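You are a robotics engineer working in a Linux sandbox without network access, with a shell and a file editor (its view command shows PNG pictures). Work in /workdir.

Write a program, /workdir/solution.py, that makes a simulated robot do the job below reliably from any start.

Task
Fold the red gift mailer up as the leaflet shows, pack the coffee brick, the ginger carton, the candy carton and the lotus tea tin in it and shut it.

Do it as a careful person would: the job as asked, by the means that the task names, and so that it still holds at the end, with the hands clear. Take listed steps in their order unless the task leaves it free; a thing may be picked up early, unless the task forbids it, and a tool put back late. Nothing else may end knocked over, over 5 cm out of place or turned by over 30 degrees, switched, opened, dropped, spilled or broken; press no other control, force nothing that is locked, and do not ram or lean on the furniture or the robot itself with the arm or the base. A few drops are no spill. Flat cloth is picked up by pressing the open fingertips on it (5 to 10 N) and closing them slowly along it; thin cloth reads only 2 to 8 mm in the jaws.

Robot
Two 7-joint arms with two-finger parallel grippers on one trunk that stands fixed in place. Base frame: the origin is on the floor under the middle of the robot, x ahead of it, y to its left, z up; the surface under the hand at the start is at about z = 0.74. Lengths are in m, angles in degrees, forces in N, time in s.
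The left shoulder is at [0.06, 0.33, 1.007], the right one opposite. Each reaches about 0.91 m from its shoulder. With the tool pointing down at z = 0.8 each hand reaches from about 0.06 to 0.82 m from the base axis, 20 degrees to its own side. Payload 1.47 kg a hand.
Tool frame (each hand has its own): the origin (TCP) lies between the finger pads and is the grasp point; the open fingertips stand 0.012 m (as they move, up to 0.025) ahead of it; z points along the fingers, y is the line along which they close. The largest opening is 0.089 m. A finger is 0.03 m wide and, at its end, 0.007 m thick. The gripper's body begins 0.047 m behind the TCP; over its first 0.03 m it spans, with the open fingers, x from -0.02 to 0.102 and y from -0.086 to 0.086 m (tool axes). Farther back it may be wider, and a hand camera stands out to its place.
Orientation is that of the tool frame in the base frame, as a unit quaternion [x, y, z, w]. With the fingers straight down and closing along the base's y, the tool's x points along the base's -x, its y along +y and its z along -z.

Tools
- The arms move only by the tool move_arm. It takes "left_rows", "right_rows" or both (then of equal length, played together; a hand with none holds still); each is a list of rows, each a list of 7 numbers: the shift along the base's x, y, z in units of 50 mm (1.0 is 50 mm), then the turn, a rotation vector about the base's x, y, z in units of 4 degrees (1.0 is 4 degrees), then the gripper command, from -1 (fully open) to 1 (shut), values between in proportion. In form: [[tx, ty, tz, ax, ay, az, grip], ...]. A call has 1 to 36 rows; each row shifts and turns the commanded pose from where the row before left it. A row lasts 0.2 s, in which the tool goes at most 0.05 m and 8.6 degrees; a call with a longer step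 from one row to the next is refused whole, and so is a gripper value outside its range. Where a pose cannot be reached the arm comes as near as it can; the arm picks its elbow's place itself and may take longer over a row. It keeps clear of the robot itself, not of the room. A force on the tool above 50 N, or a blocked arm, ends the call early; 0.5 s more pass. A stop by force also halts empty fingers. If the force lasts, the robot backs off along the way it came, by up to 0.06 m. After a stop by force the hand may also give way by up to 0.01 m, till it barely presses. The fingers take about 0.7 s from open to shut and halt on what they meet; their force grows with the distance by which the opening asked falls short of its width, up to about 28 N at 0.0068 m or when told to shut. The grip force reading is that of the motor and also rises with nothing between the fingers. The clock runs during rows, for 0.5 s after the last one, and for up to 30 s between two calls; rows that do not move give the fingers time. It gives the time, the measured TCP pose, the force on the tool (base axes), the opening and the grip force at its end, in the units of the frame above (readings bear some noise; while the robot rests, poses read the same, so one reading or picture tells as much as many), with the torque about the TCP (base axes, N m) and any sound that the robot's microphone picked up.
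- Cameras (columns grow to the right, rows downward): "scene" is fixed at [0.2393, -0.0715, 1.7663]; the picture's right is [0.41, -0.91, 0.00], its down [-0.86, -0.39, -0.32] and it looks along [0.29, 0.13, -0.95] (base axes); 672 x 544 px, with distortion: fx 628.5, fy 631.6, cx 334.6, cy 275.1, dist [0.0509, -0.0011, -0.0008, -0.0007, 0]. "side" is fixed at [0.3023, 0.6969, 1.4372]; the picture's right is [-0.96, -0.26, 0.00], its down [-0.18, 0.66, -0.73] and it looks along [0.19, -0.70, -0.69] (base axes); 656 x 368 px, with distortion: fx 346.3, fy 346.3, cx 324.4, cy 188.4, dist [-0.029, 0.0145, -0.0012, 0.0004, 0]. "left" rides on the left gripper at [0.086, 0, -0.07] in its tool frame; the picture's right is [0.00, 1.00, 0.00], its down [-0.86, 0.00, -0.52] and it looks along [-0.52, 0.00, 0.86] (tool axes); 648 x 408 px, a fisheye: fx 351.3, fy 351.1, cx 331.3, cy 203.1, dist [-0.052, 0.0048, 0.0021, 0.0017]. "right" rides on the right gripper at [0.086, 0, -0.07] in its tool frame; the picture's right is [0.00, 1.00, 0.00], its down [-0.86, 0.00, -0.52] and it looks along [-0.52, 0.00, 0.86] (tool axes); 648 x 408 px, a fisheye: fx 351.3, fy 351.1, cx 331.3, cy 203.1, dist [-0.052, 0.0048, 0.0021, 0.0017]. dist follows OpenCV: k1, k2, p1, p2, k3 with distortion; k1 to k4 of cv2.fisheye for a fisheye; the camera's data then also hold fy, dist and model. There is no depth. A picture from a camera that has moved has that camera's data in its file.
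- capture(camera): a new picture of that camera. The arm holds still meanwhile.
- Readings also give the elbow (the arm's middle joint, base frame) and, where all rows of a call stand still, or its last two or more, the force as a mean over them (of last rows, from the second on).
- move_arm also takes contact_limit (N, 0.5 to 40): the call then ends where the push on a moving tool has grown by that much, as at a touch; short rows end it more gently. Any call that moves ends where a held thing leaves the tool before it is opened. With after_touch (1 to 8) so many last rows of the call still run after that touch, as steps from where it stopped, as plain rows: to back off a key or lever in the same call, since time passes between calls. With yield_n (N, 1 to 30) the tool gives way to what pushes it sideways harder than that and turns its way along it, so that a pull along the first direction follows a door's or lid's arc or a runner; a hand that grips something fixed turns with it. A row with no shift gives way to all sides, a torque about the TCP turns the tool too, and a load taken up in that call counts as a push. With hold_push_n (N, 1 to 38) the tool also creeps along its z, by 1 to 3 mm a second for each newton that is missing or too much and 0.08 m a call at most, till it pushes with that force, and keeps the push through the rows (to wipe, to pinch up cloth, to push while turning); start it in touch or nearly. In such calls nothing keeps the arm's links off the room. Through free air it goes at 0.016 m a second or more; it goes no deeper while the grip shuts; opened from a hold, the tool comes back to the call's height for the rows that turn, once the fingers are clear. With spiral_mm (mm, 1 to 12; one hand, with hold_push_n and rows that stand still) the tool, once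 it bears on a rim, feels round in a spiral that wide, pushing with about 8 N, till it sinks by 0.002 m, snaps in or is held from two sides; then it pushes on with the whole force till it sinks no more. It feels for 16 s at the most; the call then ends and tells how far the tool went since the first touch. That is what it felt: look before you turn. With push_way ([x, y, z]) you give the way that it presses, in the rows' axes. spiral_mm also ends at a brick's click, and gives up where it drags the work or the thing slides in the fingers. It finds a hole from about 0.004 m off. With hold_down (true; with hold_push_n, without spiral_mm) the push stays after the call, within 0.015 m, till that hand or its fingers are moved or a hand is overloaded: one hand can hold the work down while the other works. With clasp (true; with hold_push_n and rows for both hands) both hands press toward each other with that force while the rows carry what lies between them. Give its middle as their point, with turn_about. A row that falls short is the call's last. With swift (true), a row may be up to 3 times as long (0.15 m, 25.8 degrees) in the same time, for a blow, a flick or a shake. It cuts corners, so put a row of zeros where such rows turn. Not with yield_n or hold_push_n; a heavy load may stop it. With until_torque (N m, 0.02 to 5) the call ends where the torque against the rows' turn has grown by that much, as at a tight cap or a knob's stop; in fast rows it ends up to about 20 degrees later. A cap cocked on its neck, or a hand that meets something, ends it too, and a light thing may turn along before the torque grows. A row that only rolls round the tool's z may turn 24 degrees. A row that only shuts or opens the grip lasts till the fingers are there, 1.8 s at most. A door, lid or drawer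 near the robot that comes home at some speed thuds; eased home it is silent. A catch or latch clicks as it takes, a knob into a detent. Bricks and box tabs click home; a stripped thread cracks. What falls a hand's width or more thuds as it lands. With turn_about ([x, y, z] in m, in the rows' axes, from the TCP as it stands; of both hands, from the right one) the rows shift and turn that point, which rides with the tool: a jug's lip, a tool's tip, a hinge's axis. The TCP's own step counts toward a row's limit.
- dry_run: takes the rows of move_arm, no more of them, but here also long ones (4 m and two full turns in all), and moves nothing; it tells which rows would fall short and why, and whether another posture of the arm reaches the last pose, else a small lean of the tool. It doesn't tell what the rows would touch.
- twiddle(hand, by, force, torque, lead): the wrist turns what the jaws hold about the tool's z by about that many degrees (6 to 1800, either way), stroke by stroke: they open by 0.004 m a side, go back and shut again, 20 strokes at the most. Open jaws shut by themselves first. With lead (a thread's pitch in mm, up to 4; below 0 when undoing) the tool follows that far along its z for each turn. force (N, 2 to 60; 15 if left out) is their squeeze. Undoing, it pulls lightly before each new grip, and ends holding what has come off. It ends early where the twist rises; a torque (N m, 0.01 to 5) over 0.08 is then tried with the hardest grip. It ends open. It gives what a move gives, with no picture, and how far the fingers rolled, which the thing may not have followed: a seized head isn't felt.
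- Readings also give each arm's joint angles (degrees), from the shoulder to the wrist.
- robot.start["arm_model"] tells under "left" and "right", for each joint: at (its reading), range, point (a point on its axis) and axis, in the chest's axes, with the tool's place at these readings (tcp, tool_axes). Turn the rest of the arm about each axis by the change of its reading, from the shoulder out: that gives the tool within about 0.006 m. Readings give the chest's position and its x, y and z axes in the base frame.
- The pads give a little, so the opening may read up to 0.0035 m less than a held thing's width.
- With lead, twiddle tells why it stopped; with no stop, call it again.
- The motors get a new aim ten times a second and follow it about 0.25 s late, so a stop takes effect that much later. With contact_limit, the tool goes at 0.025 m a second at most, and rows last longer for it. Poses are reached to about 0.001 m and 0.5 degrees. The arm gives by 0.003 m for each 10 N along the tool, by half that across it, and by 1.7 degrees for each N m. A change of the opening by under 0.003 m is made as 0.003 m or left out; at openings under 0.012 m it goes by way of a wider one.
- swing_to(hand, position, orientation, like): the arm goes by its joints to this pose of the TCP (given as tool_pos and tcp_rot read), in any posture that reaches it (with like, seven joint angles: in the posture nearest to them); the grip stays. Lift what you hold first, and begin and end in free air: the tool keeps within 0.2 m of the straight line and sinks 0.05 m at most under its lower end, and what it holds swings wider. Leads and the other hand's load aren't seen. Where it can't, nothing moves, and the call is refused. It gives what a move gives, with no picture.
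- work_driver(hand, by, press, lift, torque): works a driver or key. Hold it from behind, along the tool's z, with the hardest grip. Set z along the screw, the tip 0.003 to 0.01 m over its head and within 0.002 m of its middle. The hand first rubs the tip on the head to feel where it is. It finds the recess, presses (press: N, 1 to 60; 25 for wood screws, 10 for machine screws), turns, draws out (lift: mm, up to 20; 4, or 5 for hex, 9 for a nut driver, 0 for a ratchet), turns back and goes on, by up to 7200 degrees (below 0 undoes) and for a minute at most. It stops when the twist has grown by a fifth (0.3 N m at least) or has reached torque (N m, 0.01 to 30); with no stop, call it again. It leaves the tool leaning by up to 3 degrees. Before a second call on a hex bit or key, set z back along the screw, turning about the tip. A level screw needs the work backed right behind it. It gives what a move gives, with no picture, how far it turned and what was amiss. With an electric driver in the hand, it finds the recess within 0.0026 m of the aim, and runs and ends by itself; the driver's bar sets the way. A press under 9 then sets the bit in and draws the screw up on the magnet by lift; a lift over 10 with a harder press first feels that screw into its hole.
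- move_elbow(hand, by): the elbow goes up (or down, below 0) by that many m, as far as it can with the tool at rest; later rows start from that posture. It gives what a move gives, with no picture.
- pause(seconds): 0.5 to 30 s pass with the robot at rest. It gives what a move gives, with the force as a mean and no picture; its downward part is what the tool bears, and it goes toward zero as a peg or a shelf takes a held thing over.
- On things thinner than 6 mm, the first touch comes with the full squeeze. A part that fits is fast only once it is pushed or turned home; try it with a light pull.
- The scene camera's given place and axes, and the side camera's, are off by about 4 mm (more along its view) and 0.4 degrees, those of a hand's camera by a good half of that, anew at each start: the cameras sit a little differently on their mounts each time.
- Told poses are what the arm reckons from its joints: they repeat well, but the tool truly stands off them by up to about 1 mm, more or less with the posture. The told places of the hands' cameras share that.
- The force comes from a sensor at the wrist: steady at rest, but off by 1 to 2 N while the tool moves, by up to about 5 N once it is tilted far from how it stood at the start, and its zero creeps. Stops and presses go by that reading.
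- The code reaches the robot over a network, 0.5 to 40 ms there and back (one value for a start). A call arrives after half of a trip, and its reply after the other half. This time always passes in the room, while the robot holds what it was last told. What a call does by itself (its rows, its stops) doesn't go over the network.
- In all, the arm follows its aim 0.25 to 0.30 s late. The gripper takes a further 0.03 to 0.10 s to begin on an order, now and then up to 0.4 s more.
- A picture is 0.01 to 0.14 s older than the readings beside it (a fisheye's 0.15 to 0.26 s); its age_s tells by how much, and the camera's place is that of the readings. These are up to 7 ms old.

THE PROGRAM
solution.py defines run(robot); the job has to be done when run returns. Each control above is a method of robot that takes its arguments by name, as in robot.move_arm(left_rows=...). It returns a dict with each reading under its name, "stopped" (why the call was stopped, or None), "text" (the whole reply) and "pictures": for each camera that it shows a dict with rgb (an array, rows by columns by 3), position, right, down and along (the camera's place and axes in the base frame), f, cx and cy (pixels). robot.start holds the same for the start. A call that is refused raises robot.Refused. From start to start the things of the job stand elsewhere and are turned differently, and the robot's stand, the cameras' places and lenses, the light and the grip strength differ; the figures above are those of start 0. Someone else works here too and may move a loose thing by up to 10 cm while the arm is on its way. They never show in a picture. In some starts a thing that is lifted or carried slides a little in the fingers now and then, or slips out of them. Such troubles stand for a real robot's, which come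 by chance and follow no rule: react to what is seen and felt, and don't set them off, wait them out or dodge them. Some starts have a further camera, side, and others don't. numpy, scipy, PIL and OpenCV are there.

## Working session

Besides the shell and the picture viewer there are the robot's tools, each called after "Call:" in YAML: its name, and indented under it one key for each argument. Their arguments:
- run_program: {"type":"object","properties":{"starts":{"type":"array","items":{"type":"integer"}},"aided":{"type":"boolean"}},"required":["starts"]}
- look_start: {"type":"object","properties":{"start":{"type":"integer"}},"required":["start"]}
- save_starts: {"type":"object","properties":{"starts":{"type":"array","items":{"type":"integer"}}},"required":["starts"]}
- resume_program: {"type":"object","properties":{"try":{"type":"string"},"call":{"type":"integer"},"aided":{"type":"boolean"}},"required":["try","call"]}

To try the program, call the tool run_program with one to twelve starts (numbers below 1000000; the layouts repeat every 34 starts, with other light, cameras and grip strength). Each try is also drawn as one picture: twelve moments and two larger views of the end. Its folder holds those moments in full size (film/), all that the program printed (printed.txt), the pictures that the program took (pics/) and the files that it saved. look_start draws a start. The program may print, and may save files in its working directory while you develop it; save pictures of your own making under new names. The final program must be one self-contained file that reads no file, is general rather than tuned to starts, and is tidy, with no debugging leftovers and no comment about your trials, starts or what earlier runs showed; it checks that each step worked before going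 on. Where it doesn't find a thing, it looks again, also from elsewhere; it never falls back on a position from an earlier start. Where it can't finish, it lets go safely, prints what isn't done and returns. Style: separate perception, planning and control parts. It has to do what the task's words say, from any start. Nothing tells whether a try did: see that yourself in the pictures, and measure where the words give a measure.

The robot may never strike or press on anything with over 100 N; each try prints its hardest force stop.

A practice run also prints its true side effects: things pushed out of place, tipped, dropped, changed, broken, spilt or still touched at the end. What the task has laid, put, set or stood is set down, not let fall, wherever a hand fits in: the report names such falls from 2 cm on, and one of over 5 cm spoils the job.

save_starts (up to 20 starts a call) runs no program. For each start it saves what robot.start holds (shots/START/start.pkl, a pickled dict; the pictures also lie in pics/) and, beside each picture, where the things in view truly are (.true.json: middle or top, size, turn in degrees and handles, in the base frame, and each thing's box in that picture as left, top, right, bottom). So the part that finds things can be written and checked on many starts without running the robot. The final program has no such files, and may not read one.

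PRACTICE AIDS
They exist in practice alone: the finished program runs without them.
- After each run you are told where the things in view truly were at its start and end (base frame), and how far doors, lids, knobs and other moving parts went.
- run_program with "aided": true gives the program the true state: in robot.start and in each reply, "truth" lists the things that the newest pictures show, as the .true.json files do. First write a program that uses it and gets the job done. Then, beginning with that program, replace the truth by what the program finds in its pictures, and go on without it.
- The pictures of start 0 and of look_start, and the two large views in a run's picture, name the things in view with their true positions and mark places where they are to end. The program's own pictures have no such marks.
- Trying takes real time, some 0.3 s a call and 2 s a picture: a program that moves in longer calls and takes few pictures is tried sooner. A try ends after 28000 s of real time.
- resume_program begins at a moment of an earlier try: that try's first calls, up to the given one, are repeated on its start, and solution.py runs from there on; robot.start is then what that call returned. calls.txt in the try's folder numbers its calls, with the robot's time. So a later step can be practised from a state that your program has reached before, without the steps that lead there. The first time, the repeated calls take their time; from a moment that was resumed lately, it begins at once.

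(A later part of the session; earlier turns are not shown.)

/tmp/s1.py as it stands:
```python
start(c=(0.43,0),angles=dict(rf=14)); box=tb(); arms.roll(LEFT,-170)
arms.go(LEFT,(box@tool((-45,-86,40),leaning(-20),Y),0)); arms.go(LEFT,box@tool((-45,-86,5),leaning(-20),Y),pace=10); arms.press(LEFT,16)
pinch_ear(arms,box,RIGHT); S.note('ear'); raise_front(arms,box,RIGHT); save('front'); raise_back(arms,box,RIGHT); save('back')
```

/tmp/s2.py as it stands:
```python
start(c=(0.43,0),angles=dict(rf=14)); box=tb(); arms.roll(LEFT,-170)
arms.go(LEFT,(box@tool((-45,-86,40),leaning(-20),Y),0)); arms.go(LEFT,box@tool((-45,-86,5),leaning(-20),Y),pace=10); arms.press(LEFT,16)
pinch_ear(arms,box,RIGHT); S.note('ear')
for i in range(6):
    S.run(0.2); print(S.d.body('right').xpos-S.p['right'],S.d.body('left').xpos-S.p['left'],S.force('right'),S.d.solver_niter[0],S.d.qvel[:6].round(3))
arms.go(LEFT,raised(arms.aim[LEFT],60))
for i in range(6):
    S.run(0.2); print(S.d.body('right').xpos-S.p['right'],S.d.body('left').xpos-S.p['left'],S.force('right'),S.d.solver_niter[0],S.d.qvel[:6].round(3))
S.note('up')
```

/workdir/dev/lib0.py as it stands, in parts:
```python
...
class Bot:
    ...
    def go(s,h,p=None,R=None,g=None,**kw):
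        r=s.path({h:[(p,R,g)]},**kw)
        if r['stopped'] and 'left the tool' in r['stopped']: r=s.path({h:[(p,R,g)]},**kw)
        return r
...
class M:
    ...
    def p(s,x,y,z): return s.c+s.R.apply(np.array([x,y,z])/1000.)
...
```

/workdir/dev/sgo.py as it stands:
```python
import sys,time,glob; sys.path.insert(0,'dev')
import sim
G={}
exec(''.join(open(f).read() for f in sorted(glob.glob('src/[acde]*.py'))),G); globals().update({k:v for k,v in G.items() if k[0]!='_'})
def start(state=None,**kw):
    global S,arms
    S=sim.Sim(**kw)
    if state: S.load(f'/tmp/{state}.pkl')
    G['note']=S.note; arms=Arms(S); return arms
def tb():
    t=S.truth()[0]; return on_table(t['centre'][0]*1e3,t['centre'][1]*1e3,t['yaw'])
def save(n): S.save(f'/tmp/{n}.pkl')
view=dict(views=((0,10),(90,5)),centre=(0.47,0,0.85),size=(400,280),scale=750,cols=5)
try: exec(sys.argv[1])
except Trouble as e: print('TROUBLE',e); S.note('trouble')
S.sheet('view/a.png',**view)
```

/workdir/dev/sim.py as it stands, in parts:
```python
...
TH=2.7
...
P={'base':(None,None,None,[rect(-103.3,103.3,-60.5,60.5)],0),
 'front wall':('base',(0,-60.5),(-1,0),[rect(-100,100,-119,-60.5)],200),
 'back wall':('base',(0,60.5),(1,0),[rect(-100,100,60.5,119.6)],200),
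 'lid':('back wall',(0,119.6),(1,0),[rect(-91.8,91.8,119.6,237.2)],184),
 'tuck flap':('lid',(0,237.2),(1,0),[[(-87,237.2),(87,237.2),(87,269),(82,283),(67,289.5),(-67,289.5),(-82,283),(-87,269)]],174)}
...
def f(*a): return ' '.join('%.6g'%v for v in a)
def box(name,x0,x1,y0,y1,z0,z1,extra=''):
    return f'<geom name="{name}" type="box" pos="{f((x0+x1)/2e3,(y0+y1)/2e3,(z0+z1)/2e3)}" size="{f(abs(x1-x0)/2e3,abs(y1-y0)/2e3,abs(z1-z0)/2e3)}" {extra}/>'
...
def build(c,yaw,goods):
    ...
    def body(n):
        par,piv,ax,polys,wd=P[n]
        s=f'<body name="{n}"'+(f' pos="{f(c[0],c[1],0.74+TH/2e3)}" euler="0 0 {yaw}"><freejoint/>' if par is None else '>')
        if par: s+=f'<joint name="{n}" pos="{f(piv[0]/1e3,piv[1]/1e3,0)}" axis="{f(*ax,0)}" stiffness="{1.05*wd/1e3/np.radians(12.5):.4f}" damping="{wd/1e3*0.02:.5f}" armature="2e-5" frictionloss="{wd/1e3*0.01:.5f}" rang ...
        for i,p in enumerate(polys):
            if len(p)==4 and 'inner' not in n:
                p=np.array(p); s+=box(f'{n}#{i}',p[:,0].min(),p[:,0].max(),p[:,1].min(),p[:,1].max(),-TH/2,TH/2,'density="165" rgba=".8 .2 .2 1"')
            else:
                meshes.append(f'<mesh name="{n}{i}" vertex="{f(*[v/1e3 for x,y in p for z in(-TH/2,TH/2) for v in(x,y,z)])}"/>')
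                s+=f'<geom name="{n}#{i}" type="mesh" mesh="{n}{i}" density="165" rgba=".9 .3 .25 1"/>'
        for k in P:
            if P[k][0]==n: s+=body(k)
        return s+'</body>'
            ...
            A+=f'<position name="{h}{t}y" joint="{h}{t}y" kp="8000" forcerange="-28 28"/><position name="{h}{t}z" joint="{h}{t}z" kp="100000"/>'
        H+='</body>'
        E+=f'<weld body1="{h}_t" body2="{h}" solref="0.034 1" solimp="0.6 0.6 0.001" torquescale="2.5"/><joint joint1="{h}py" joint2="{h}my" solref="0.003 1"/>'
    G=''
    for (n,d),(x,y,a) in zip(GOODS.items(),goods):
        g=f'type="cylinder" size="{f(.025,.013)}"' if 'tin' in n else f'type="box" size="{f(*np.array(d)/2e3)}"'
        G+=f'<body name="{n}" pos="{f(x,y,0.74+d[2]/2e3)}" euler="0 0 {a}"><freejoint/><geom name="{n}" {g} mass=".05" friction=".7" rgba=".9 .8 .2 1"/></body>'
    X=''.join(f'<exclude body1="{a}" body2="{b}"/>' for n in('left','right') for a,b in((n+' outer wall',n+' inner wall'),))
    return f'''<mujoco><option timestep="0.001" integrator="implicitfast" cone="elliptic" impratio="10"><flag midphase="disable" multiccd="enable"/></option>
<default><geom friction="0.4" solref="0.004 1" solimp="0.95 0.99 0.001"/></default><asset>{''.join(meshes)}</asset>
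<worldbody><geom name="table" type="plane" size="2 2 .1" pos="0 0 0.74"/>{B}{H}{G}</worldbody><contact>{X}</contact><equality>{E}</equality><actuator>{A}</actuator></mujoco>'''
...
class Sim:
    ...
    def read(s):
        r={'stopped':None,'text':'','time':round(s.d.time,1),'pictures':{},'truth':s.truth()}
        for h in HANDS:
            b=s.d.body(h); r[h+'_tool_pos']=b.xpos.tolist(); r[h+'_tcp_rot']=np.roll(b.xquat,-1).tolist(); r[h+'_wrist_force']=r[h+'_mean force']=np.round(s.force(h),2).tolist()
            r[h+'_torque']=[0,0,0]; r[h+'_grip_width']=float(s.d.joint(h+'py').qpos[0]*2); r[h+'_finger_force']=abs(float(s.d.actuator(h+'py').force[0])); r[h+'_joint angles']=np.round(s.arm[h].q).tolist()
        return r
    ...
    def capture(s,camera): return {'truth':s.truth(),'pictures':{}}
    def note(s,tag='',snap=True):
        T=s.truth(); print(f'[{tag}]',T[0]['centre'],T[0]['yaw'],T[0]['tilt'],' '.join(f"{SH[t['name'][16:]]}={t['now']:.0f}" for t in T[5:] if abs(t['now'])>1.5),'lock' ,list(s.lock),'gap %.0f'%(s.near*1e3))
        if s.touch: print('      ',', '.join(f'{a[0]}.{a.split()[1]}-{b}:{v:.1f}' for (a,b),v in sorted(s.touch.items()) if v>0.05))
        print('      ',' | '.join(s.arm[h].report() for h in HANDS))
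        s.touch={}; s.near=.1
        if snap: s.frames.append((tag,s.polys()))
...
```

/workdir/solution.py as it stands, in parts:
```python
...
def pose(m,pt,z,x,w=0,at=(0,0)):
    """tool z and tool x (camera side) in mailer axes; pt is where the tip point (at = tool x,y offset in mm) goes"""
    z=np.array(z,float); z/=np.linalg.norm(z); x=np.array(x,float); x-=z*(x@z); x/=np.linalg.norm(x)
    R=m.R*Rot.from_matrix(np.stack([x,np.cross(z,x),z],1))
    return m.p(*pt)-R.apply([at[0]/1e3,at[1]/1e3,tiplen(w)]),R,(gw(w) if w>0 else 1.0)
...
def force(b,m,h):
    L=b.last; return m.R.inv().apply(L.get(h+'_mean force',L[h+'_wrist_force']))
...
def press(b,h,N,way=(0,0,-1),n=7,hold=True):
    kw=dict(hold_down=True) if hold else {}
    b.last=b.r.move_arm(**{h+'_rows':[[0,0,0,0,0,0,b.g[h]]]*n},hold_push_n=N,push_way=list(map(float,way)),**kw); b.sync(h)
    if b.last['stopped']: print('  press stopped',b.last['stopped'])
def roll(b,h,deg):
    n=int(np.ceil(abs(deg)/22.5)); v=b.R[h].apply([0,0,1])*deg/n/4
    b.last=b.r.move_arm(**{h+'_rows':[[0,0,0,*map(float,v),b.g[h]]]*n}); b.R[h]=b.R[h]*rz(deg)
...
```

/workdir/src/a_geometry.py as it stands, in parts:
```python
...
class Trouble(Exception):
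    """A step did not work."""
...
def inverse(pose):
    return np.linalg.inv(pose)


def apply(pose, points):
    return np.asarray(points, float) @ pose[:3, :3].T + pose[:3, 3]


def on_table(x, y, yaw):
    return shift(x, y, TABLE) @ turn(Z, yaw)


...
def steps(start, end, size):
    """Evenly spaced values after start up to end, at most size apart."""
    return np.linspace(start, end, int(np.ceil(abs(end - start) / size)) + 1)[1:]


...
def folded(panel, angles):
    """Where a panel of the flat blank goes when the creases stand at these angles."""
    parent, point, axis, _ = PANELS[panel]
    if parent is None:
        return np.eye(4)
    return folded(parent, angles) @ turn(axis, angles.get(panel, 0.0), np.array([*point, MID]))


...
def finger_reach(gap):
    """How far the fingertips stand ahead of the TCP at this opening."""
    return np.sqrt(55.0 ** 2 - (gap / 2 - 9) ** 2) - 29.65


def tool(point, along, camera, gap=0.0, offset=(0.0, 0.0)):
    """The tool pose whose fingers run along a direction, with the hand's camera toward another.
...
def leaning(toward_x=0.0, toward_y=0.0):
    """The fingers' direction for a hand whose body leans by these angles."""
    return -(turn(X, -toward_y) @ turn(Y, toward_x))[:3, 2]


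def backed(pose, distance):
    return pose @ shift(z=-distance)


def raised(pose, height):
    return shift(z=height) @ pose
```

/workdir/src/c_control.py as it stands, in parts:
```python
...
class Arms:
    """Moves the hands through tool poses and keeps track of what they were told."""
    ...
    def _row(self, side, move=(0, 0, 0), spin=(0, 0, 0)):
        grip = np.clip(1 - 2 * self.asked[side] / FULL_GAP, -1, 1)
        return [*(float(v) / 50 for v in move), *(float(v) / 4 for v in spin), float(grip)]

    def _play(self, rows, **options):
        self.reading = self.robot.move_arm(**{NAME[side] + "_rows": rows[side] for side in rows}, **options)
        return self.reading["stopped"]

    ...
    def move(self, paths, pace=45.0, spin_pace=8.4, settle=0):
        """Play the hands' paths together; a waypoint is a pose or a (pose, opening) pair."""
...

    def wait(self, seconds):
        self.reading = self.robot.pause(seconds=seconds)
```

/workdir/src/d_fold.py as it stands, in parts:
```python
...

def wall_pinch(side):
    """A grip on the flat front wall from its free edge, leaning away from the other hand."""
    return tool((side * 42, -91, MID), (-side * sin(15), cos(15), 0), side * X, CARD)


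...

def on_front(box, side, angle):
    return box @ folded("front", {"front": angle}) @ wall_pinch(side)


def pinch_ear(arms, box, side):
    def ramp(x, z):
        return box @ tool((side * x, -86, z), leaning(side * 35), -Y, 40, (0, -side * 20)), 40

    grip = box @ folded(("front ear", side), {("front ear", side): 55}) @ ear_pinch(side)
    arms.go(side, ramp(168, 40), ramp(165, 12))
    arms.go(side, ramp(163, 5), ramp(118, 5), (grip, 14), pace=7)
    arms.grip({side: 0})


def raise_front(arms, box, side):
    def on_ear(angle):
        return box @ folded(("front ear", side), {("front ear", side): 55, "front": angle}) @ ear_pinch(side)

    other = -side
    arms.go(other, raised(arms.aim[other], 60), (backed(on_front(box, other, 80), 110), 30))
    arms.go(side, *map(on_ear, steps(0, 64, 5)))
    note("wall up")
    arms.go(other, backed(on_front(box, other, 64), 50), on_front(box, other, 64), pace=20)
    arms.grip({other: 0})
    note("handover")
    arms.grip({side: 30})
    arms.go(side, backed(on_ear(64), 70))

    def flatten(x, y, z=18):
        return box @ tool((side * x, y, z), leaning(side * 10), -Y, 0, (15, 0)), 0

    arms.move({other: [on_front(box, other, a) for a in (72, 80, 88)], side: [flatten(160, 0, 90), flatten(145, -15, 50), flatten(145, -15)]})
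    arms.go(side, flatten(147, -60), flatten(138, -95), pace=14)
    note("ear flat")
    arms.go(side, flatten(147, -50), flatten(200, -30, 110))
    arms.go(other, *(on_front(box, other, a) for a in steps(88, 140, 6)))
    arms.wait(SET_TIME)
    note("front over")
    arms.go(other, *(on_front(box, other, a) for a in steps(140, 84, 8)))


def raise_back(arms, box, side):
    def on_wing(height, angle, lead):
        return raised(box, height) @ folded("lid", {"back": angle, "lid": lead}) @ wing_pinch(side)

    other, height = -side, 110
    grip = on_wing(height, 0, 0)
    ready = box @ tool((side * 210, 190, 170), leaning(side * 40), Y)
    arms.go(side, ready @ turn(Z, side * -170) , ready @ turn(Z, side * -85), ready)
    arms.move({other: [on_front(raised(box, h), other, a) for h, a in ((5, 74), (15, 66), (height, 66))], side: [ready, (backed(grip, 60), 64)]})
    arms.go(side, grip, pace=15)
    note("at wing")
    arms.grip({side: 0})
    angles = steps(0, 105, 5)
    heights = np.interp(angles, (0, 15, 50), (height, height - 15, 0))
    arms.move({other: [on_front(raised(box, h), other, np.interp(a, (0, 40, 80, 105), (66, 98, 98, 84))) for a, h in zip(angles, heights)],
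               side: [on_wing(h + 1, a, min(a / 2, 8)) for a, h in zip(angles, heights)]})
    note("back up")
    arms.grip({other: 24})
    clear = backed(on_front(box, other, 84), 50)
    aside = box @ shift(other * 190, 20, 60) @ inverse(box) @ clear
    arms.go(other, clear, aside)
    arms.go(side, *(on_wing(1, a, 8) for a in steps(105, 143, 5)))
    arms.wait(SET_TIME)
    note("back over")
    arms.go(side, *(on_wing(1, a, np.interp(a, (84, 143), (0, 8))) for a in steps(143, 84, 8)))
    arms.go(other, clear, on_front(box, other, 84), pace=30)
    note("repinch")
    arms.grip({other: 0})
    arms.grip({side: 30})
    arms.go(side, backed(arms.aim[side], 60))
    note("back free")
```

```bash
cd /workdir && python - <<'EOF'
s=open('dev/sim.py').read()
s=s.replace('''solref="0.004 1" solimp="0.95 0.99 0.001"''','''solref="0.005 1" solimp="0.99 0.9995 0.0004"''')
s=s.replace(' multiccd="enable"','')
old=s[s.index("            if len(p)==4 and 'inner' not in n:"):s.index("        for k in P:\n            if P[k][0]==n")]
new='''            p=np.array(p,float); col='density="165" rgba=".8 .2 .2 1"' if len(p)==4 else 'density="100" rgba=".9 .3 .25 1"'
            if len(p)==4:
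                k=1.5*('inner' in n); s+=box(f'{n}#{i}',p[:,0].min(),p[:,0].max(),p[:,1].min()+k,p[:,1].max()-k,-TH/2,TH/2,col)
            else:
                sx=np.sign(p[1,0]); sy=np.sign(p[0,1])
                if 'ear' in n: bs=[(100,156.5,64,101),(100,131,64,115.5)]; es=[((156.5,101),(131,114.5),20)]
                elif 'wing' in n: bs=[(91.8,142,172,212),(91.8,132,156,215),(91.8,118,137,220),(91.8,103,124,226)]; es=[((103,124),(118,137),12),((118,137),(132,156),15),((132,156),(142,172),15),((142,212),(100,227),15)]
                else: bs=[(-87,87,237.2,272),(-72,72,237.2,289.5)]; es=[((87,272),(72,289.5),15),((-72,289.5),(-87,272),15)]; sx=1
                for j,(x0,x1,y0,y1) in enumerate(bs): s+=box(f'{n}#{j}',x0*sx,x1*sx,y0*sy,y1*sy,-TH/2+.01*j,TH/2-.01*j,col)
                for j,(a,b,w) in enumerate(es):
                    a=np.array(a,float);b=np.array(b,float);v=b-a;L=np.linalg.norm(v);v/=L;c_=((a+b)/2+np.array([-v[1],v[0]])*w/2)*[sx,sy]; v=v*[sx,sy]
                    s+=f'<geom name="{n}#e{j}" type="box" pos="{f(*c_/1e3,0)}" size="{f(L/2e3,w/2e3,TH/2e3-1e-4)}" euler="0 0 {np.degrees(np.arctan2(v[1],v[0]))}" density="30" rgba=".9 .3 .25 1"/>'
'''
s=s.replace(old,new)
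open('dev/sim.py','w').write(s)
EOF
python dev/sgo.py "np.set_printoptions(precision=4,suppress=True,linewidth=200); 
$(cat /tmp/s2.py)
print(S.m.body_subtreemass[1])" | tail -8; time python dev/sgo.py "$(cat /tmp/s1.py)"
```

```text
[ 0.  0. -0.] [-0.  0. -0.] [ 0.0961  0.0212 -0.0177] 1 [-0.  0. -0.  0.  0. -0.]
[ 0.  0. -0.] [-0.  0. -0.] [ 0.0939  0.0223 -0.0189] 1 [-0.  0. -0.  0.  0. -0.]
[ 0.  0. -0.] [-0.  0. -0.] [ 0.092   0.0234 -0.0201] 1 [-0.  0. -0.  0.  0. -0.]
[ 0.  0. -0.] [-0.  0. -0.] [ 0.0901  0.0243 -0.0211] 1 [-0.  0. -0.  0.  0. -0.]
[up] [0.43, -0.0, 0.7414] -90.0 0 rf=55 lock [] gap 100
       l.padm-F:15.8, r.padm-rf:28.1, r.padp-rf:28.0
       L 38..39 -5..9 2..7 149..152 40..61 15..24 -14..6 | R 102 -67 -108 157 -81 28 -116
0.056310538132
[ear] [0.43, -0.0, 0.7413] -90.0 0 rf=55 lock [] gap 106
       l.padm-F:15.9, r.padm-rf:28.1, r.padp-rf:27.9
       L 10..38 -23..9 -20..10 122..152 -8..61 15..79 -156..10 | R 79..103 -69..-31 -108..-48 125..161 -81..-24 28..78 -139..-114
[wall up] [0.4301, -0.0, 0.7417] -90.0 0 F=63 rf=55 lock [] gap 100
       l.padm-F:2.6, r.padm-rf:28.1, r.padp-rf:28.4
       L 21..39 -24..9 2..20 149..157 26..61 15..31 -14..110 | R 102..125 -90..-67 -108..-103 110..157 -81..-25 28..81 -124..-116 low 94
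[handover] [0.4301, -0.0001, 0.7417] -90.0 0 F=63 rf=55 lock [] gap 100
       l.padm-F:27.9, l.padp-F:28.2, r.padm-rf:28.3, r.padp-rf:28.0
       L -70..21 -24..-8 20..120 156..168 1..31 -18..31 110..139 | R 125 -90 -108 110 -25 81 -120
[ear flat] [0.4294, -0.0002, 0.742] -90.4 1 F=87 rf=-46 lock [] gap 100
       l.padm-F:28.6, l.padp-F:28.6, r.backm-rf:0.7, r.backp-rf:1.6, r.padm-rf:28.0, r.padp-rf:28.0
       L -132..-70 -12..-2 120..175 148..164 -10..34 -18..19 100..140 SHORT 46 | R 110..127 -90..-59 -108..-84 98..152 -74..-24 52..92 -121..-103 low 94
[front over] [0.4302, -0.0002, 0.7419] -90.1 0 F=139 rf=-7 lf=-2 lock [] gap 100
       l.padm-F:29.1, l.padp-F:27.8, r.backp-rf:1.3
       L -125..-117 -56..-5 131..168 92..148 34..59 19..106 88..100 | R 98..113 -61..-59 -95..-77 142..152 -73..-56 52..66 -122..-103
[at wing] [0.431, 0.009, 0.8596] -85.1 9 F=76 B=-2 rf=-6 lock [] gap 100
       l.padm-F:31.0, l.padp-F:28.1, r.padm-rw:8.1
       L -121..-15 -59..-45 68..131 92..155 59..102 30..106 66..88 | R 98..134 -97..-61 -106..-77 70..142 -56..6 61..79 -137..24 low 111
[back up] [0.4295, 0.0011, 0.7422] -90.1 0 F=84 rf=-6 lock [] gap 100
       l.padm-F:30.3, l.padp-F:31.6, r.padm-rw:4.8, r.padp-rw:5.0
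       L -37..20 -46..15 23..74 140..155 10..69 12..39 86..118 | R 92..134 -94..-80 -107..-102 78..149 -7..7 24..70 -121..-18 low 111
[back over] [0.4292, 0.0009, 0.7413] -90.0 0 F=89 rf=-6 lock [] gap 100
       l.padm-F:28.2, l.padp-F:27.8
       L 9..26 -29..4 -2..23 151..159 19..28 12..45 83..108 | R 72..92 -100..-84 -131..-105 149..158 -46..-7 20..24 -150..-121 low 94
[repinch] [0.4292, 0.0009, 0.7413] -90.0 0 F=89 rf=-6 lock [] gap 100
       L 9..25 -29..4 -2..21 151..159 19..29 12..45 83..107 | R 72..105 -100..-78 -131..-102 131..158 -46..4 22..36 -150..-97 low 115
[back free] [0.4299, 0.001, 0.7414] -90.0 0 F=84 rf=-6 lock [] gap 100
       l.padm-F:28.0, l.padp-F:28.0
       L 25..28 4 16..19 151 28 12 105 | R 98..105 -78..-76 -103 129..131 4..5 36..46 -98
real	0m9.762s
user	0m9.899s
sys	0m0.060s
```

```bash
cd /workdir && python - <<'EOF'
s=open('src/d_fold.py').read()
s=s.replace('''def wall_pinch(side):
    """A grip on the flat front wall from its free edge, leaning away from the other hand."""
    return tool((side * 42, -91, MID), (-side * sin(15), cos(15), 0), side * X, CARD)
''','''def wall_pinch(side, wide):
    """A grip on the flat front wall from its free edge; a wide one leans away from the other hand."""
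    x, lean = (50, 18) if wide else (28, 0)
    return tool((side * x, -91, MID), (-side * sin(lean), cos(lean), 0), side * X, CARD)
''')
s=s.replace('''def on_front(box, side, angle):
    return box @ folded("front", {"front": angle}) @ wall_pinch(side)''','''def on_front(box, side, angle, wide=False):
    return box @ folded("front", {"front": angle}) @ wall_pinch(side, wide)''')
s=s.replace("((5, 74), (15, 66), (height, 66))","((5, 80), (25, 73), (height, 73))").replace("(66, 98, 98, 84)","(73, 98, 98, 84)").replace("(backed(grip, 60), 64)","(backed(grip, 60), 80)")
s+='''

def fold_ears(arms, box, side):
    """Sweep a fingertip round the two ears of one side while the other hand holds the front wall."""
    def front(angle, z=22):
        tip = apply(folded(("front ear", side), {"front": 88, ("front ear", side): angle}), (side * 146, -82, 0))
        along = leaning(side * 8)
        return box @ tool((tip[0], tip[1], z), along, -Y, 0, (np.interp(angle, (75, 105), (-15, 15)), -side * 7)), 0

    def back(angle, z=14):
        tip = apply(folded(("back ear", side), {"back": 88, ("back ear", side): angle}), (side * 148, 82, 0))
        return box @ tool((tip[0], tip[1], z), leaning(side * 48), -Y, 0, (np.interp(angle, (75, 105), (15, -15)), 0)), 0

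    arms.go(side, front(-25, 90), front(-25))
    arms.go(side, *map(front, steps(-25, 135, 10)))
    arms.wait(3)
    note("front ear")
    arms.go(side, *map(front, steps(135, 60, 25)))
    arms.go(side, back(-25, 30) )
'''
open('src/d_fold.py','w').write(s)
EOF
python dev/sgo.py "$(cat /tmp/s1.py)" | grep -v "^       l\.\|^       r\.pad"
```

```text
[ear] [0.43, -0.0, 0.7413] -90.0 0 rf=55 lock [] gap 106
       L 10..38 -23..9 -20..10 122..152 -8..61 15..79 -156..10 | R 79..103 -69..-31 -108..-48 125..161 -81..-24 28..78 -139..-114
[wall up] [0.4301, -0.0, 0.7417] -90.0 0 F=63 rf=55 lock [] gap 100
       L 17..39 -13..9 2..32 141..154 -1..61 15..43 -14..141 | R 102..125 -90..-67 -108..-103 110..157 -81..-25 28..81 -124..-116 low 94
[handover] [0.4301, -0.0001, 0.7417] -90.0 0 F=63 rf=55 lock [] gap 100
       L -50..17 -22..-12 32..105 141..154 -22..-1 7..43 141..168 | R 125 -90 -108 110 -25 81 -120
[ear flat] [0.4296, -0.0001, 0.742] -90.3 1 F=87 rf=-47 lock [] gap 80
       L -63..-49 -30..-22 105..109 135..153 -7..43 7..41 104..157 | R 110..127 -90..-59 -108..-84 98..152 -74..-24 52..92 -121..-103 low 94
[front over] [0.4303, -0.0002, 0.7419] -90.1 0 F=139 rf=-7 lf=-2 lock [] gap 82
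       L -111..-63 -77..-30 109..110 76..135 43..70 41..126 85..104 | R 98..113 -61..-59 -95..-77 142..152 -73..-56 52..66 -122..-103
[at wing] [0.4296, 0.0001, 0.8514] -90.0 0 F=73 B=-2 rf=-7 lock [] gap 100
       L -111..-33 -77..-59 76..109 76..142 56..78 50..126 82..99 | R 98..134 -97..-61 -106..-77 70..142 -56..6 61..79 -137..23 low 111
[back up] [0.4283, 0.0002, 0.7418] -90.4 0 F=85 B=101 L=12 rf=-7 lock [] gap 100
       L -66..-33 -65..-48 76..98 123..139 53..74 58..80 86..99 | R 92..134 -94..-80 -107..-102 78..149 -7..7 24..70 -121..-18 low 111
[back over] [0.4259, 0.0006, 0.7413] -89.5 0 F=90 B=139 L=13 rf=-7 lock [] gap 100
       L -51..-42 -65..-50 59..94 135..150 46..74 63..66 74..92 | R 72..92 -100..-84 -131..-105 149..158 -46..-7 20..24 -150..-121 low 94
[repinch] [0.4272, 0.0008, 0.7479] -90.6 6 F=90 B=86 L=4 rf=-7 lock [] gap 100
       L -53..-38 -50..-41 59..100 136..150 46..60 48..63 74..100 | R 72..105 -100..-78 -131..-102 131..158 -46..4 22..36 -150..-97 low 115
[back free] [0.4286, -0.0017, 0.7467] -90.0 4 F=80 B=92 L=6 rf=-7 lock [] gap 100
       L -53 -50..-46 98..100 136 60..64 48..51 93..95 | R 98..105 -78..-76 -103 129..131 4..5 36..46 -98
```

View /workdir/view/a.png

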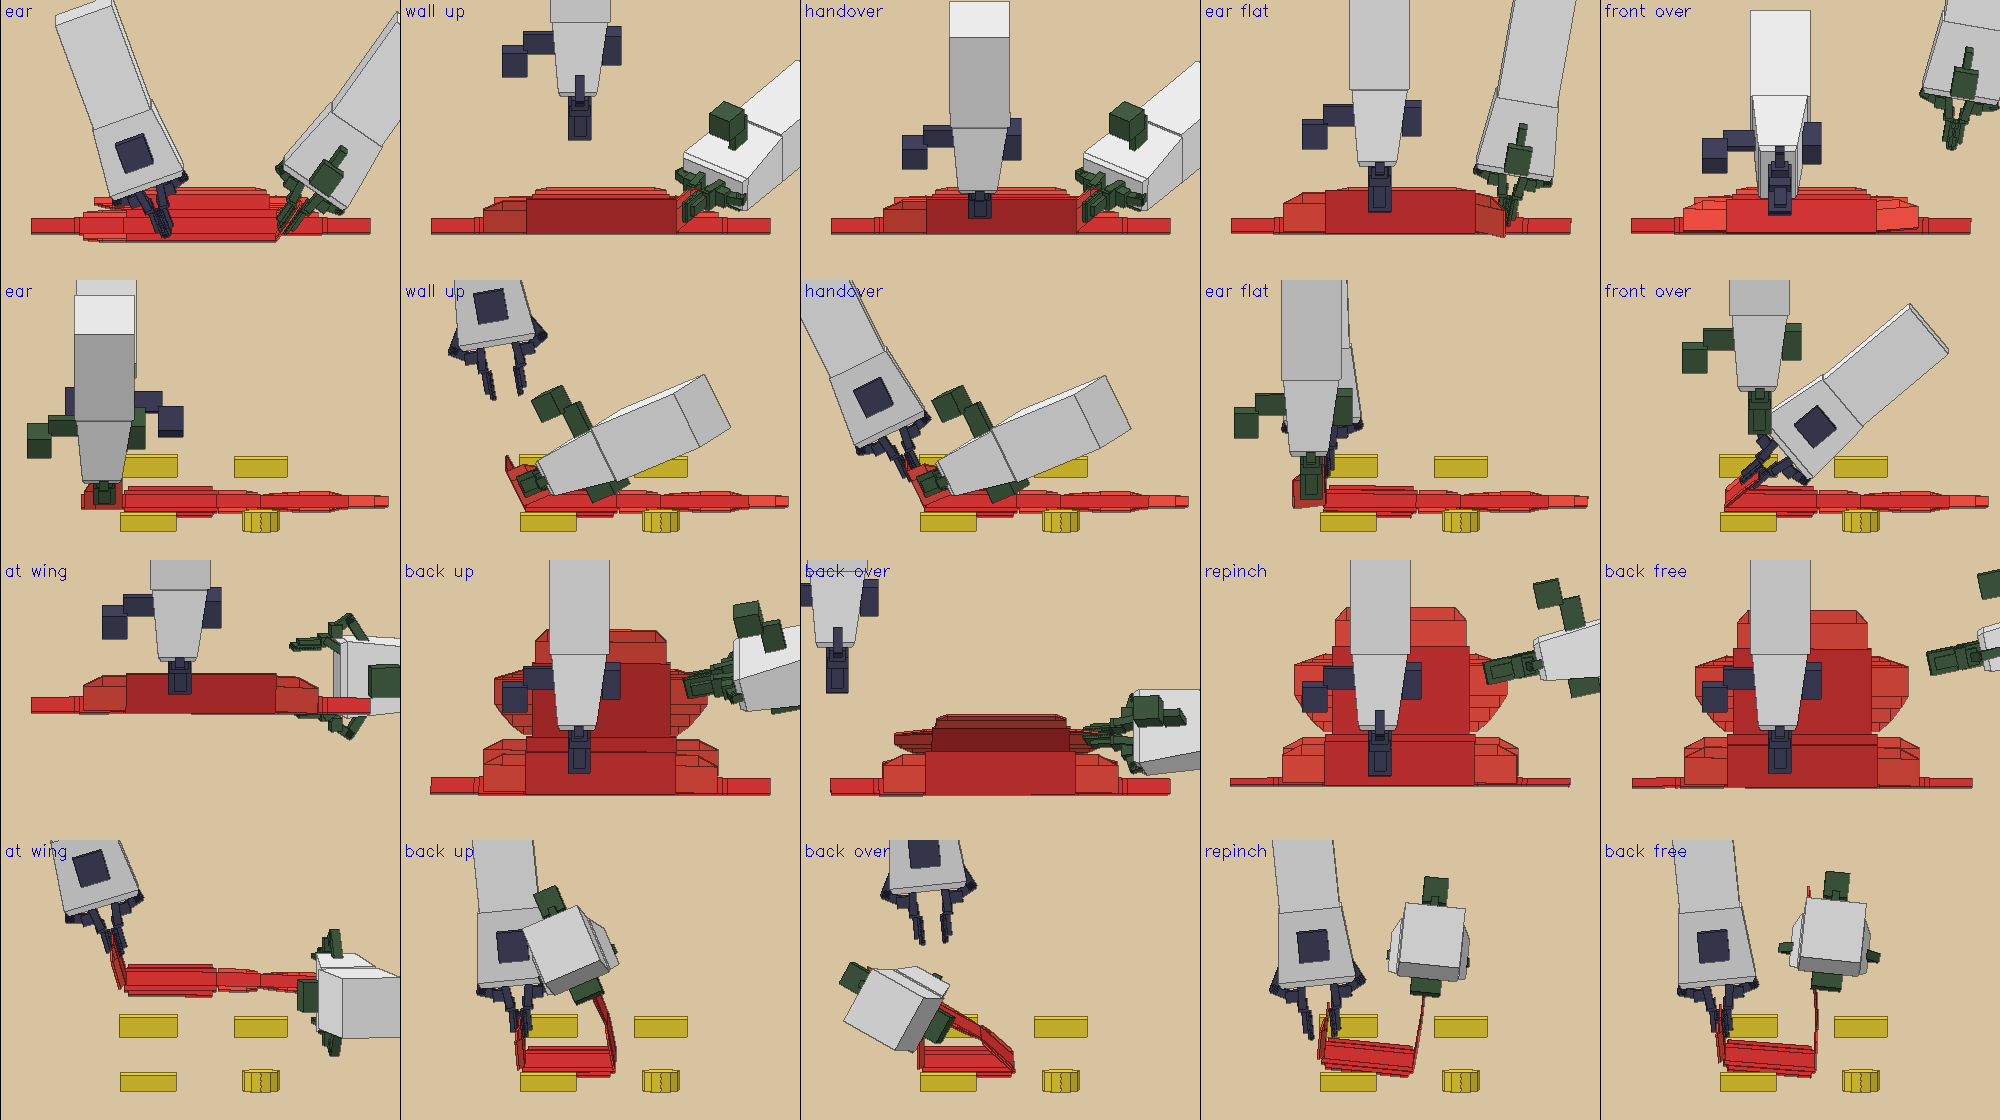

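```bash
cd /workdir && python - <<'EOF'
s=open('src/d_fold.py').read()
s=s.replace('''def pinch_ear(arms, box, side):''','''def lift_ear(arms, box, side):
    """Catch a front ear's edge with one pad and bend the ear up, while the other hand holds the blank down."""
    def pad(x, z, lean=4.0):
        return box @ tool((side * x, -86, z), leaning(side * lean), -Y, 60, (0, -side * 30)), 60

    def holder(z):
        return box @ tool((-side * 45, -86, z), leaning(-side * 20), Y, 0, (0, -side * 4.4)), 0

    other = -side
    arms.move({other: [holder(40)], side: [pad(162, 40)]})
    arms.move({other: [holder(5)], side: [pad(162, 2)]}, pace=12, settle=1)
    arms.press(other, 16)
    free, x, z = arms.force(side), 162.0, 2.0
    while (arms.force(side) - free)[2] < 0.6 and z > -3:
        z -= 0.8
        arms.go(side, pad(x, z), settle=2)
    while side * (arms.force(side) - free) @ box[:3, 0] < 5.5:
        x -= 1.5
        if x < 140:
            raise Trouble("the pad missed the ear's edge")
        arms.go(side, pad(x, z), settle=2)
    edge = apply(inverse(box) @ arms.pose(side), (0, -side * 30, finger_reach(60))) * (side, 1, 1)
    load = edge[0] - x
    arms.go(side, *(pad(edge[0] - EAR_LENGTH * (1 - cos(a)) - load * cos(a),
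                        z + (edge[2] - z) * min(1, a / 10) + (EAR_LENGTH - load) * sin(a), 4 + a / 4)
                    for a in steps(0, 42, 2)), settle=1)
    arms.go(side, pad(165, 36, 14), pace=12)


def pinch_ear(arms, box, side):''')
s=s.replace("arms.go(side, ramp(168, 40), ramp(165, 12))","arms.go(side, ramp(165, 12))")
s=s.replace("np.interp(a, (84, 143), (0, 8))) for a in steps(143, 84, 8)","np.interp(a, (88, 143), (1, 8))) for a in steps(143, 88, 8)")
open('src/d_fold.py','w').write(s)
EOF
cat > dev/real.py <<'EOF'


np.set_printoptions(precision=1,suppress=True,linewidth=200)
SH={'front wall':'F','back wall':'B','lid':'L','tuck flap':'T','right outer wall':'Ro','right wall top':'Rt','right inner wall':'Ri','left outer wall':'Lo','left wall top':'Lt','left inner wall':'Li','right front ear':'rf','left front ear':'lf','right back ear':'rb','left back ear':'lb','right lid wing':'rw','left lid wing':'lw'}
CAMS=['side']
def truth(cams=None):
    T={}
    for c in cams or CAMS:
        for t in ROBOT.capture(camera=c).get('truth',[]): T[t['name']]=t
    return T
def note(tag,cams=None):
    T=truth(cams); m=T.get('red gift mailer'); r=ARMS.reading
    print(f'[{tag}] t',r['time'],(m['centre'],m['yaw'],m['tilt']) if m else None,' '.join(f"{v}={T['red gift mailer '+k]['now']:.0f}" for k,v in SH.items() if 'red gift mailer '+k in T and abs(T['red gift mailer '+k]['now'])>1.5))
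    print('    ',' | '.join(f"{NAME[s][0]} F{ARMS.force(s)} w{ARMS.gap(s):.1f} "+' '.join('%.0f'%a for a in r[NAME[s]+'_joint angles']) for s in SIDES))
    return T
def tb():
    for c in('scene','side','left','right'):
        t=truth([c]).get('red gift mailer')
        if t: return on_table(t['centre'][0]*1e3,t['centre'][1]*1e3,t['yaw'])
class Spy:
    def __init__(s,r): s.r=r; s.start=r.start; s.Refused=r.Refused
    def __getattr__(s,k):
        f=getattr(s.r,k)
        def g(**kw):
            r=f(**kw); t=r.get('text','')
            if k!='capture':
                odd=[l for l in t.split('\n') if l and not l.startswith(('time','left_','right_','chest','truth','truly'))]
                if odd: print('   >>',r.get('time'),' / '.join(odd)[:330])
            return r
        return g
def run(robot):
    global ROBOT,ARMS
    ROBOT=Spy(robot); ARMS=Arms(ROBOT)
    try: main(ARMS)
    except Trouble as e: print('TROUBLE',e); note('trouble')
EOF
cat > dev/mk.sh <<'EOF'
#!/bin/sh
cd /workdir; cat src/[acde]*.py dev/real.py > solution.py; printf 'def main(arms):\n' >> solution.py; sed 's/^/    /' >> solution.py; python -m py_compile solution.py
EOF
chmod +x dev/mk.sh; dev/mk.sh <<'EOF'
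box=tb(); arms.roll(LEFT,-170)
lift_ear(arms,box,RIGHT); note('lifted'); pinch_ear(arms,box,RIGHT); raise_front(arms,box,RIGHT); raise_back(arms,box,RIGHT)
EOF
```

```text
(no output)
```

Call:
run_program:
  starts: [0]
  aided: true

```text
start 0: the program ran to its end; ended at 32 s after 22 calls; force stops 0; side effects: tet box right front ear is still touched; picture: runs/027_start0/film.png
truly, at the start (base frame, m): red gift mailer middle [0.429, 0.037, 0.741], turned -93.0 degrees; coffee brick middle [0.416, 0.361, 0.753], turned -22.0 degrees; red gift mailer inside top [0.433, 0.037, 0.743], turned -93.0 degrees; ginger carton middle [0.571, 0.282, 0.752], turned -132.0 degrees; candy carton middle [0.409, -0.353, 0.751], turned 60.0 degrees; lotus tea tin middle [0.6, -0.232, 0.753], turned 126.0 degrees; red gift mailer right inner wall middle [0.419, -0.161, 0.741], turned to 0.0 degrees (shut 90.0, open 0.0); red gift mailer right wall top middle [0.421, -0.129, 0.741], turned to 0.0 degrees (shut 90.0, open 0.0); red gift mailer right outer wall middle [0.422, -0.096, 0.741], turned to -0.0 degrees (shut 90.0, open 0.0); red gift mailer right front ear middle [0.334, -0.086, 0.741], turned to -0.0 degrees (shut 90.0, open 0.0); red gift mailer right back ear middle [0.511, -0.094, 0.741], turned to 0.0 degrees (shut 90.0, open 0.0); red gift mailer left wall top middle [0.437, 0.202, 0.741], turned to 0.0 degrees (shut 90.0, open 0.0); red gift mailer left inner wall middle [0.438, 0.235, 0.741], turned to 0.0 degrees (shut 90.0, open 0.0); red gift mailer left outer wall middle [0.435, 0.17, 0.741], turned to -0.0 degrees (shut 90.0, open 0.0); red gift mailer left front ear middle [0.346, 0.168, 0.741], turned to -0.0 degrees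 (shut 90.0, open 0.0); red gift mailer left back ear middle [0.524, 0.159, 0.741], turned to 0.0 degrees (shut 90.0, open 0.0)
truly, at the end (base frame, m): red gift mailer middle [0.43, 0.037, 0.742], turned -93.0 degrees; coffee brick middle [0.416, 0.361, 0.753], turned -22.0 degrees; red gift mailer inside top [0.434, 0.037, 0.743], turned -93.0 degrees; ginger carton middle [0.571, 0.282, 0.752], turned -132.0 degrees; candy carton middle [0.409, -0.353, 0.751], turned 60.0 degrees; lotus tea tin middle [0.6, -0.232, 0.753], turned 126.0 degrees; red gift mailer right front ear middle [0.336, -0.074, 0.763], turned to 54.6 degrees (shut 90.0, open 0.0); red gift mailer right outer wall middle [0.424, -0.096, 0.742], turned to 0.0 degrees (shut 90.0, open 0.0); red gift mailer right wall top middle [0.422, -0.129, 0.742], turned to -0.0 degrees (shut 90.0, open 0.0); red gift mailer right inner wall middle [0.421, -0.161, 0.742], turned to -0.0 degrees (shut 90.0, open 0.0); red gift mailer front wall middle [0.34, 0.041, 0.741], turned to -0.0 degrees (shut 90.0, open 0.0); red gift mailer right back ear middle [0.513, -0.094, 0.742], turned to 0.0 degrees (shut 90.0, open 0.0); red gift mailer left front ear middle [0.347, 0.168, 0.742], turned to 0.0 degrees (shut 90.0, open 0.0); red gift mailer left outer wall middle [0.436, 0.17, 0.742], turned to 0.0 degrees (shut 90.0, open 0.0); red gift mailer back wall middle [0.52, 0.033, 0.742], turned to -0.0 degrees (shut 90.0, open 0.0); red gift mailer left wall top middle [0.438, 0.203, 0.742], turned to -0.0 degrees (shut 90.0, open 0.0)
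truly, parts that move: red gift mailer right inner wall turns from 90 (shut) to 0 (open) degrees: 0 at the start, 0 to 0 on the way, -0 at the end; red gift mailer right wall top turns from 90 (shut) to 0 (open) degrees: 0 at the start, 0 to 0 on the way, -0 at the end; red gift mailer right outer wall turns from 90 (shut) to 0 (open) degrees: -0 at the start, -0 to -0 on the way, 0 at the end; red gift mailer right front ear turns from 90 (shut) to 0 (open) degrees: -0 at the start, -0 to 54.6 on the way, 54.6 at the end; red gift mailer right back ear turns from 90 (shut) to 0 (open) degrees: 0 at the start, 0 to 0 on the way, 0 at the end; red gift mailer left wall top turns from 90 (shut) to 0 (open) degrees: 0 at the start, 0 to 0 on the way, -0 at the end; red gift mailer left inner wall turns from 90 (shut) to 0 (open) degrees: 0 at the start, 0 to 0 on the way, -0 at the end; red gift mailer left outer wall turns from 90 (shut) to 0 (open) degrees: -0 at the start, -0 to -0 on the way, 0 at the end
   >> 2.3 left joints allow a turn about the tool's z of: [190.0, -240.0]
   >> 4.2 left joints allow a turn about the tool's z of: [160.0, -180.0] / right joints allow a turn about the tool's z of: [310.0, -80.0]
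   >> 5.8 left joints allow a turn about the tool's z of: [160.0, -190.0] / right joints allow a turn about the tool's z of: [360.0, -20.0]
   >> 7.9 left joints allow a turn about the tool's z of: [160.0, -190.0]
   >> 9.1 right joints allow a turn about the tool's z of: [360.0, -20.0]
   >> 10.2 right joints allow a turn about the tool's z of: [360.0, -20.0]
   >> 11.3 right joints allow a turn about the tool's z of: [360.0, -20.0]
   >> 12.5 right joints allow a turn about the tool's z of: [360.0, -20.0]
   >> 13.6 right joints allow a turn about the tool's z of: [360.0, -20.0]
   >> 14.8 right joints allow a turn about the tool's z of: [360.0, -20.0]
   >> 15.9 right joints allow a turn about the tool's z of: [360.0, -20.0]
   >> 17.0 right joints allow a turn about the tool's z of: [360.0, -20.0]
   >> 18.2 right joints allow a turn about the tool's z of: [360.0, -20.0]
   >> 23.1 right joints allow a turn about the tool's z of: [330.0, -80.0]
   >> 24.3 right joints allow a turn about the tool's z of: [340.0, -80.0]
[lifted] t 24.3 ([0.43, 0.037, 0.742], -93.0, 0) rf=14
     l F[-3.7  3.7 16.5] w0.0 26 5 12 153 57 18 -19 | r F[0.  0.2 0.1] w60.0 91 -11 -57 159 7 18 -150
   >> 25.4 right joints allow a turn about the tool's z of: [360.0, -60.0]
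   >> 28.2 right joints allow a turn about the tool's z of: [360.0, -80.0]
   >> 29.3 right joints allow a turn about the tool's z of: [360.0, -80.0]
   >> 32.4 left joints allow a turn about the tool's z of: [320.0, -90.0]
TROUBLE the left hand fell short of a pose by 6 mm and 1 degrees
[trouble] t 32.4 ([0.43, 0.037, 0.742], -93.0, 0) rf=55
     l F[ 0.1 -0.3 -0.1] w30.1 -1 -23 47 148 15 42 121 | r F[-0.5  0.8  4.5] w2.9 126 -34 -108 165 -10 -7 -155
```

```bash
cd /workdir && python - <<'EOF'
s=open('src/c_control.py').read()
s=s.replace('''    def wait(self''','''    def lift_off(self, side):
        """End a press by rising clear of it."""
        self._play({side: [self._row(side, move=25 * Z)] * 2 + [self._row(side)]})
        self.aim[side] = self.pose(side)

    def wait(self''')
open('src/c_control.py','w').write(s)
s=open('src/d_fold.py').read()
s=s.replace("    arms.go(other, raised(arms.aim[other], 60), (backed","    arms.lift_off(other)\n    arms.go(other, (backed")
open('src/d_fold.py','w').write(s)
s=open('dev/real.py').read()
s=s.replace("'truth','truly'))]","'truth','truly')) and 'joints allow' not in l]")
open('dev/real.py','w').write(s)
EOF
tail -4 runs/027_start0/calls.txt; dev/mk.sh <<'EOF'
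box=on_table(429.5,37,-93)
raise_front(arms,box,RIGHT); raise_back(arms,box,RIGHT)
EOF
```

```text
19 28.2 s move_arm
20 29.3 s move_arm
21 32.4 s move_arm
22 32.5 s capture
```

Call:
resume_program:
  try: "027_start0"
  call: 20
  aided: true

```text
start 0: the program ran to its end; ended at 100 s after 36 calls; force stops 0; side effects: tet box front is still touched; picture: runs/028_start0/film.png
truly, at the start (base frame, m): red gift mailer middle [0.429, 0.037, 0.741], turned -93.0 degrees; coffee brick middle [0.416, 0.361, 0.753], turned -22.0 degrees; red gift mailer inside top [0.433, 0.037, 0.743], turned -93.0 degrees; ginger carton middle [0.571, 0.282, 0.752], turned -132.0 degrees; candy carton middle [0.409, -0.353, 0.751], turned 60.0 degrees; lotus tea tin middle [0.6, -0.232, 0.753], turned 126.0 degrees; red gift mailer right inner wall middle [0.419, -0.161, 0.741], turned to 0.0 degrees (shut 90.0, open 0.0); red gift mailer right wall top middle [0.421, -0.129, 0.741], turned to 0.0 degrees (shut 90.0, open 0.0); red gift mailer right outer wall middle [0.422, -0.096, 0.741], turned to -0.0 degrees (shut 90.0, open 0.0); red gift mailer right front ear middle [0.334, -0.086, 0.741], turned to -0.0 degrees (shut 90.0, open 0.0); red gift mailer right back ear middle [0.511, -0.094, 0.741], turned to 0.0 degrees (shut 90.0, open 0.0); red gift mailer left wall top middle [0.437, 0.202, 0.741], turned to 0.0 degrees (shut 90.0, open 0.0); red gift mailer left inner wall middle [0.438, 0.235, 0.741], turned to 0.0 degrees (shut 90.0, open 0.0); red gift mailer left outer wall middle [0.435, 0.17, 0.741], turned to -0.0 degrees (shut 90.0, open 0.0); red gift mailer left front ear middle [0.346, 0.168, 0.741], turned to -0.0 degrees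 (shut 90.0, open 0.0); red gift mailer left back ear middle [0.524, 0.159, 0.741], turned to 0.0 degrees (shut 90.0, open 0.0)
truly, at the end (base frame, m): red gift mailer middle [0.429, 0.036, 0.742], turned -93.0 degrees; coffee brick middle [0.416, 0.361, 0.753], turned -22.0 degrees; red gift mailer inside top [0.433, 0.036, 0.743], turned -93.0 degrees; ginger carton middle [0.571, 0.282, 0.752], turned -132.0 degrees; candy carton middle [0.409, -0.353, 0.751], turned 60.0 degrees; lotus tea tin middle [0.6, -0.232, 0.753], turned 126.0 degrees; red gift mailer front wall middle [0.366, 0.04, 0.771], turned to 84.0 degrees (shut 90.0, open 0.0); red gift mailer left front ear middle [0.373, 0.166, 0.77], turned to -1.0 degrees (shut 90.0, open 0.0); red gift mailer left outer wall middle [0.437, 0.169, 0.742], turned to 0.0 degrees (shut 90.0, open 0.0); red gift mailer right front ear middle [0.351, -0.085, 0.769], turned to -16.3 degrees (shut 90.0, open 0.0); red gift mailer left wall top middle [0.439, 0.202, 0.742], turned to -0.0 degrees (shut 90.0, open 0.0); red gift mailer back wall middle [0.519, 0.031, 0.742], turned to 0.1 degrees (shut 90.0, open 0.0); red gift mailer right inner wall middle [0.418, -0.162, 0.742], turned to -0.0 degrees (shut 90.0, open 0.0); red gift mailer right wall top middle [0.42, -0.129, 0.742], turned to -0.0 degrees (shut 90.0, open 0.0); red gift mailer right back ear middle [0.511, -0.096, 0.742], turned to 0.3 degrees (shut 90.0, open 0.0); red gift mailer right outer wall middle [0.422, -0.097, 0.742], turned to 0.3 degrees (shut 90.0, open 0.0)
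truly, parts that move: red gift mailer right inner wall turns from 90 (shut) to 0 (open) degrees: 0 at the start, 0 to 0 on the way, -0 at the end; red gift mailer right wall top turns from 90 (shut) to 0 (open) degrees: 0 at the start, 0 to 0 on the way, -0 at the end; red gift mailer right outer wall turns from 90 (shut) to 0 (open) degrees: -0 at the start, -0 to 0.3 on the way, 0.3 at the end; red gift mailer right front ear turns from 90 (shut) to 0 (open) degrees: -0 at the start, -46.5 to 54.6 on the way, -16.3 at the end; red gift mailer right back ear turns from 90 (shut) to 0 (open) degrees: 0 at the start, 0 to 0.3 on the way, 0.3 at the end; red gift mailer left wall top turns from 90 (shut) to 0 (open) degrees: 0 at the start, 0 to 0 on the way, -0 at the end; red gift mailer left inner wall turns from 90 (shut) to 0 (open) degrees: 0 at the start, 0 to 0 on the way, -0 at the end; red gift mailer left outer wall turns from 90 (shut) to 0 (open) degrees: -0 at the start, -0 to 0.1 on the way, 0 at the end
[wall up] t 36.4 ([0.43, 0.037, 0.742], -92.0, 0) F=64 rf=54
     l F[-0.1  0.  -0.2] w30.1 0 -24 45 147 15 43 120 | r F[ 1.1 -3.1 11.6] w3.2 139 -64 -123 114 5 69 -141
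[handover] t 39.7 ([0.43, 0.037, 0.742], -92.0, 0) F=64 rf=54
     l F[ 1.6  0.4 -0. ] w3.2 -42 -22 97 161 2 1 144 | r F[ 1.3 -2.3 11.1] w3.2 139 -64 -123 114 5 69 -141
[ear flat] t 47.5 ([0.43, 0.035, 0.742], -94.0, 0) F=87 rf=-46
     l F[-0.6  0.2  0.8] w3.2 -78 -11 120 143 16 30 115 | r F[0.8 0.1 0.1] w0.0 124 -12 -92 156 -14 18 -134
[front over] t 57.9 ([0.431, 0.036, 0.742], -93.0, 0) F=139 rf=-16 lf=-7
     l F[0.3 0.3 2. ] w2.9 -128 -54 145 83 38 104 93 | r F[-0.2  0.4  0.1] w0.0 85 -25 -64 147 -20 43 -140
[at wing] t 70.4 ([0.427, 0.037, 0.832], -93.0, 18) F=55 rf=-16
     l F[-0.2 -0.1 -0.2] w2.9 -1 -26 48 150 13 35 123 | r F[ 0.1  0.7 -0.1] w80.0 143 -73 -129 85 40 70 -37
[back up] t 76.9 ([0.431, 0.036, 0.742], -93.0, 0) F=84 rf=-16
     l F[0.6 0.6 3.6] w2.9 -3 5 44 147 -16 25 141 | r F[ 0.1  0.8 -0.2] w0.0 99 -74 -100 152 29 14 -147
[back over] t 90.3 ([0.43, 0.036, 0.742], -93.0, 0) F=81 rf=-16
     l F[ 0.1 -0.1 -0.1] w24.0 -6 -27 19 154 11 47 91 | r F[ 0.   0.8 -0.1] w0.0 87 -93 -129 164 -20 3 -170
[repinch] t 96.0 ([0.43, 0.036, 0.742], -93.0, 0) F=81 rf=-16
     l F[ 0.1  0.  -0.1] w24.0 -6 6 46 147 -17 26 142 | r F[ 0.2  0.8 -0.1] w0.0 105 -79 -102 139 6 24 -102
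[back free] t 99.6 ([0.429, 0.036, 0.742], -93.0, 0) F=84 rf=-16
     l F[0.2 0.1 0. ] w2.9 -6 6 46 147 -17 25 142 | r F[ 0.3  1.  -0.2] w30.1 96 -76 -101 139 5 34 -102
```

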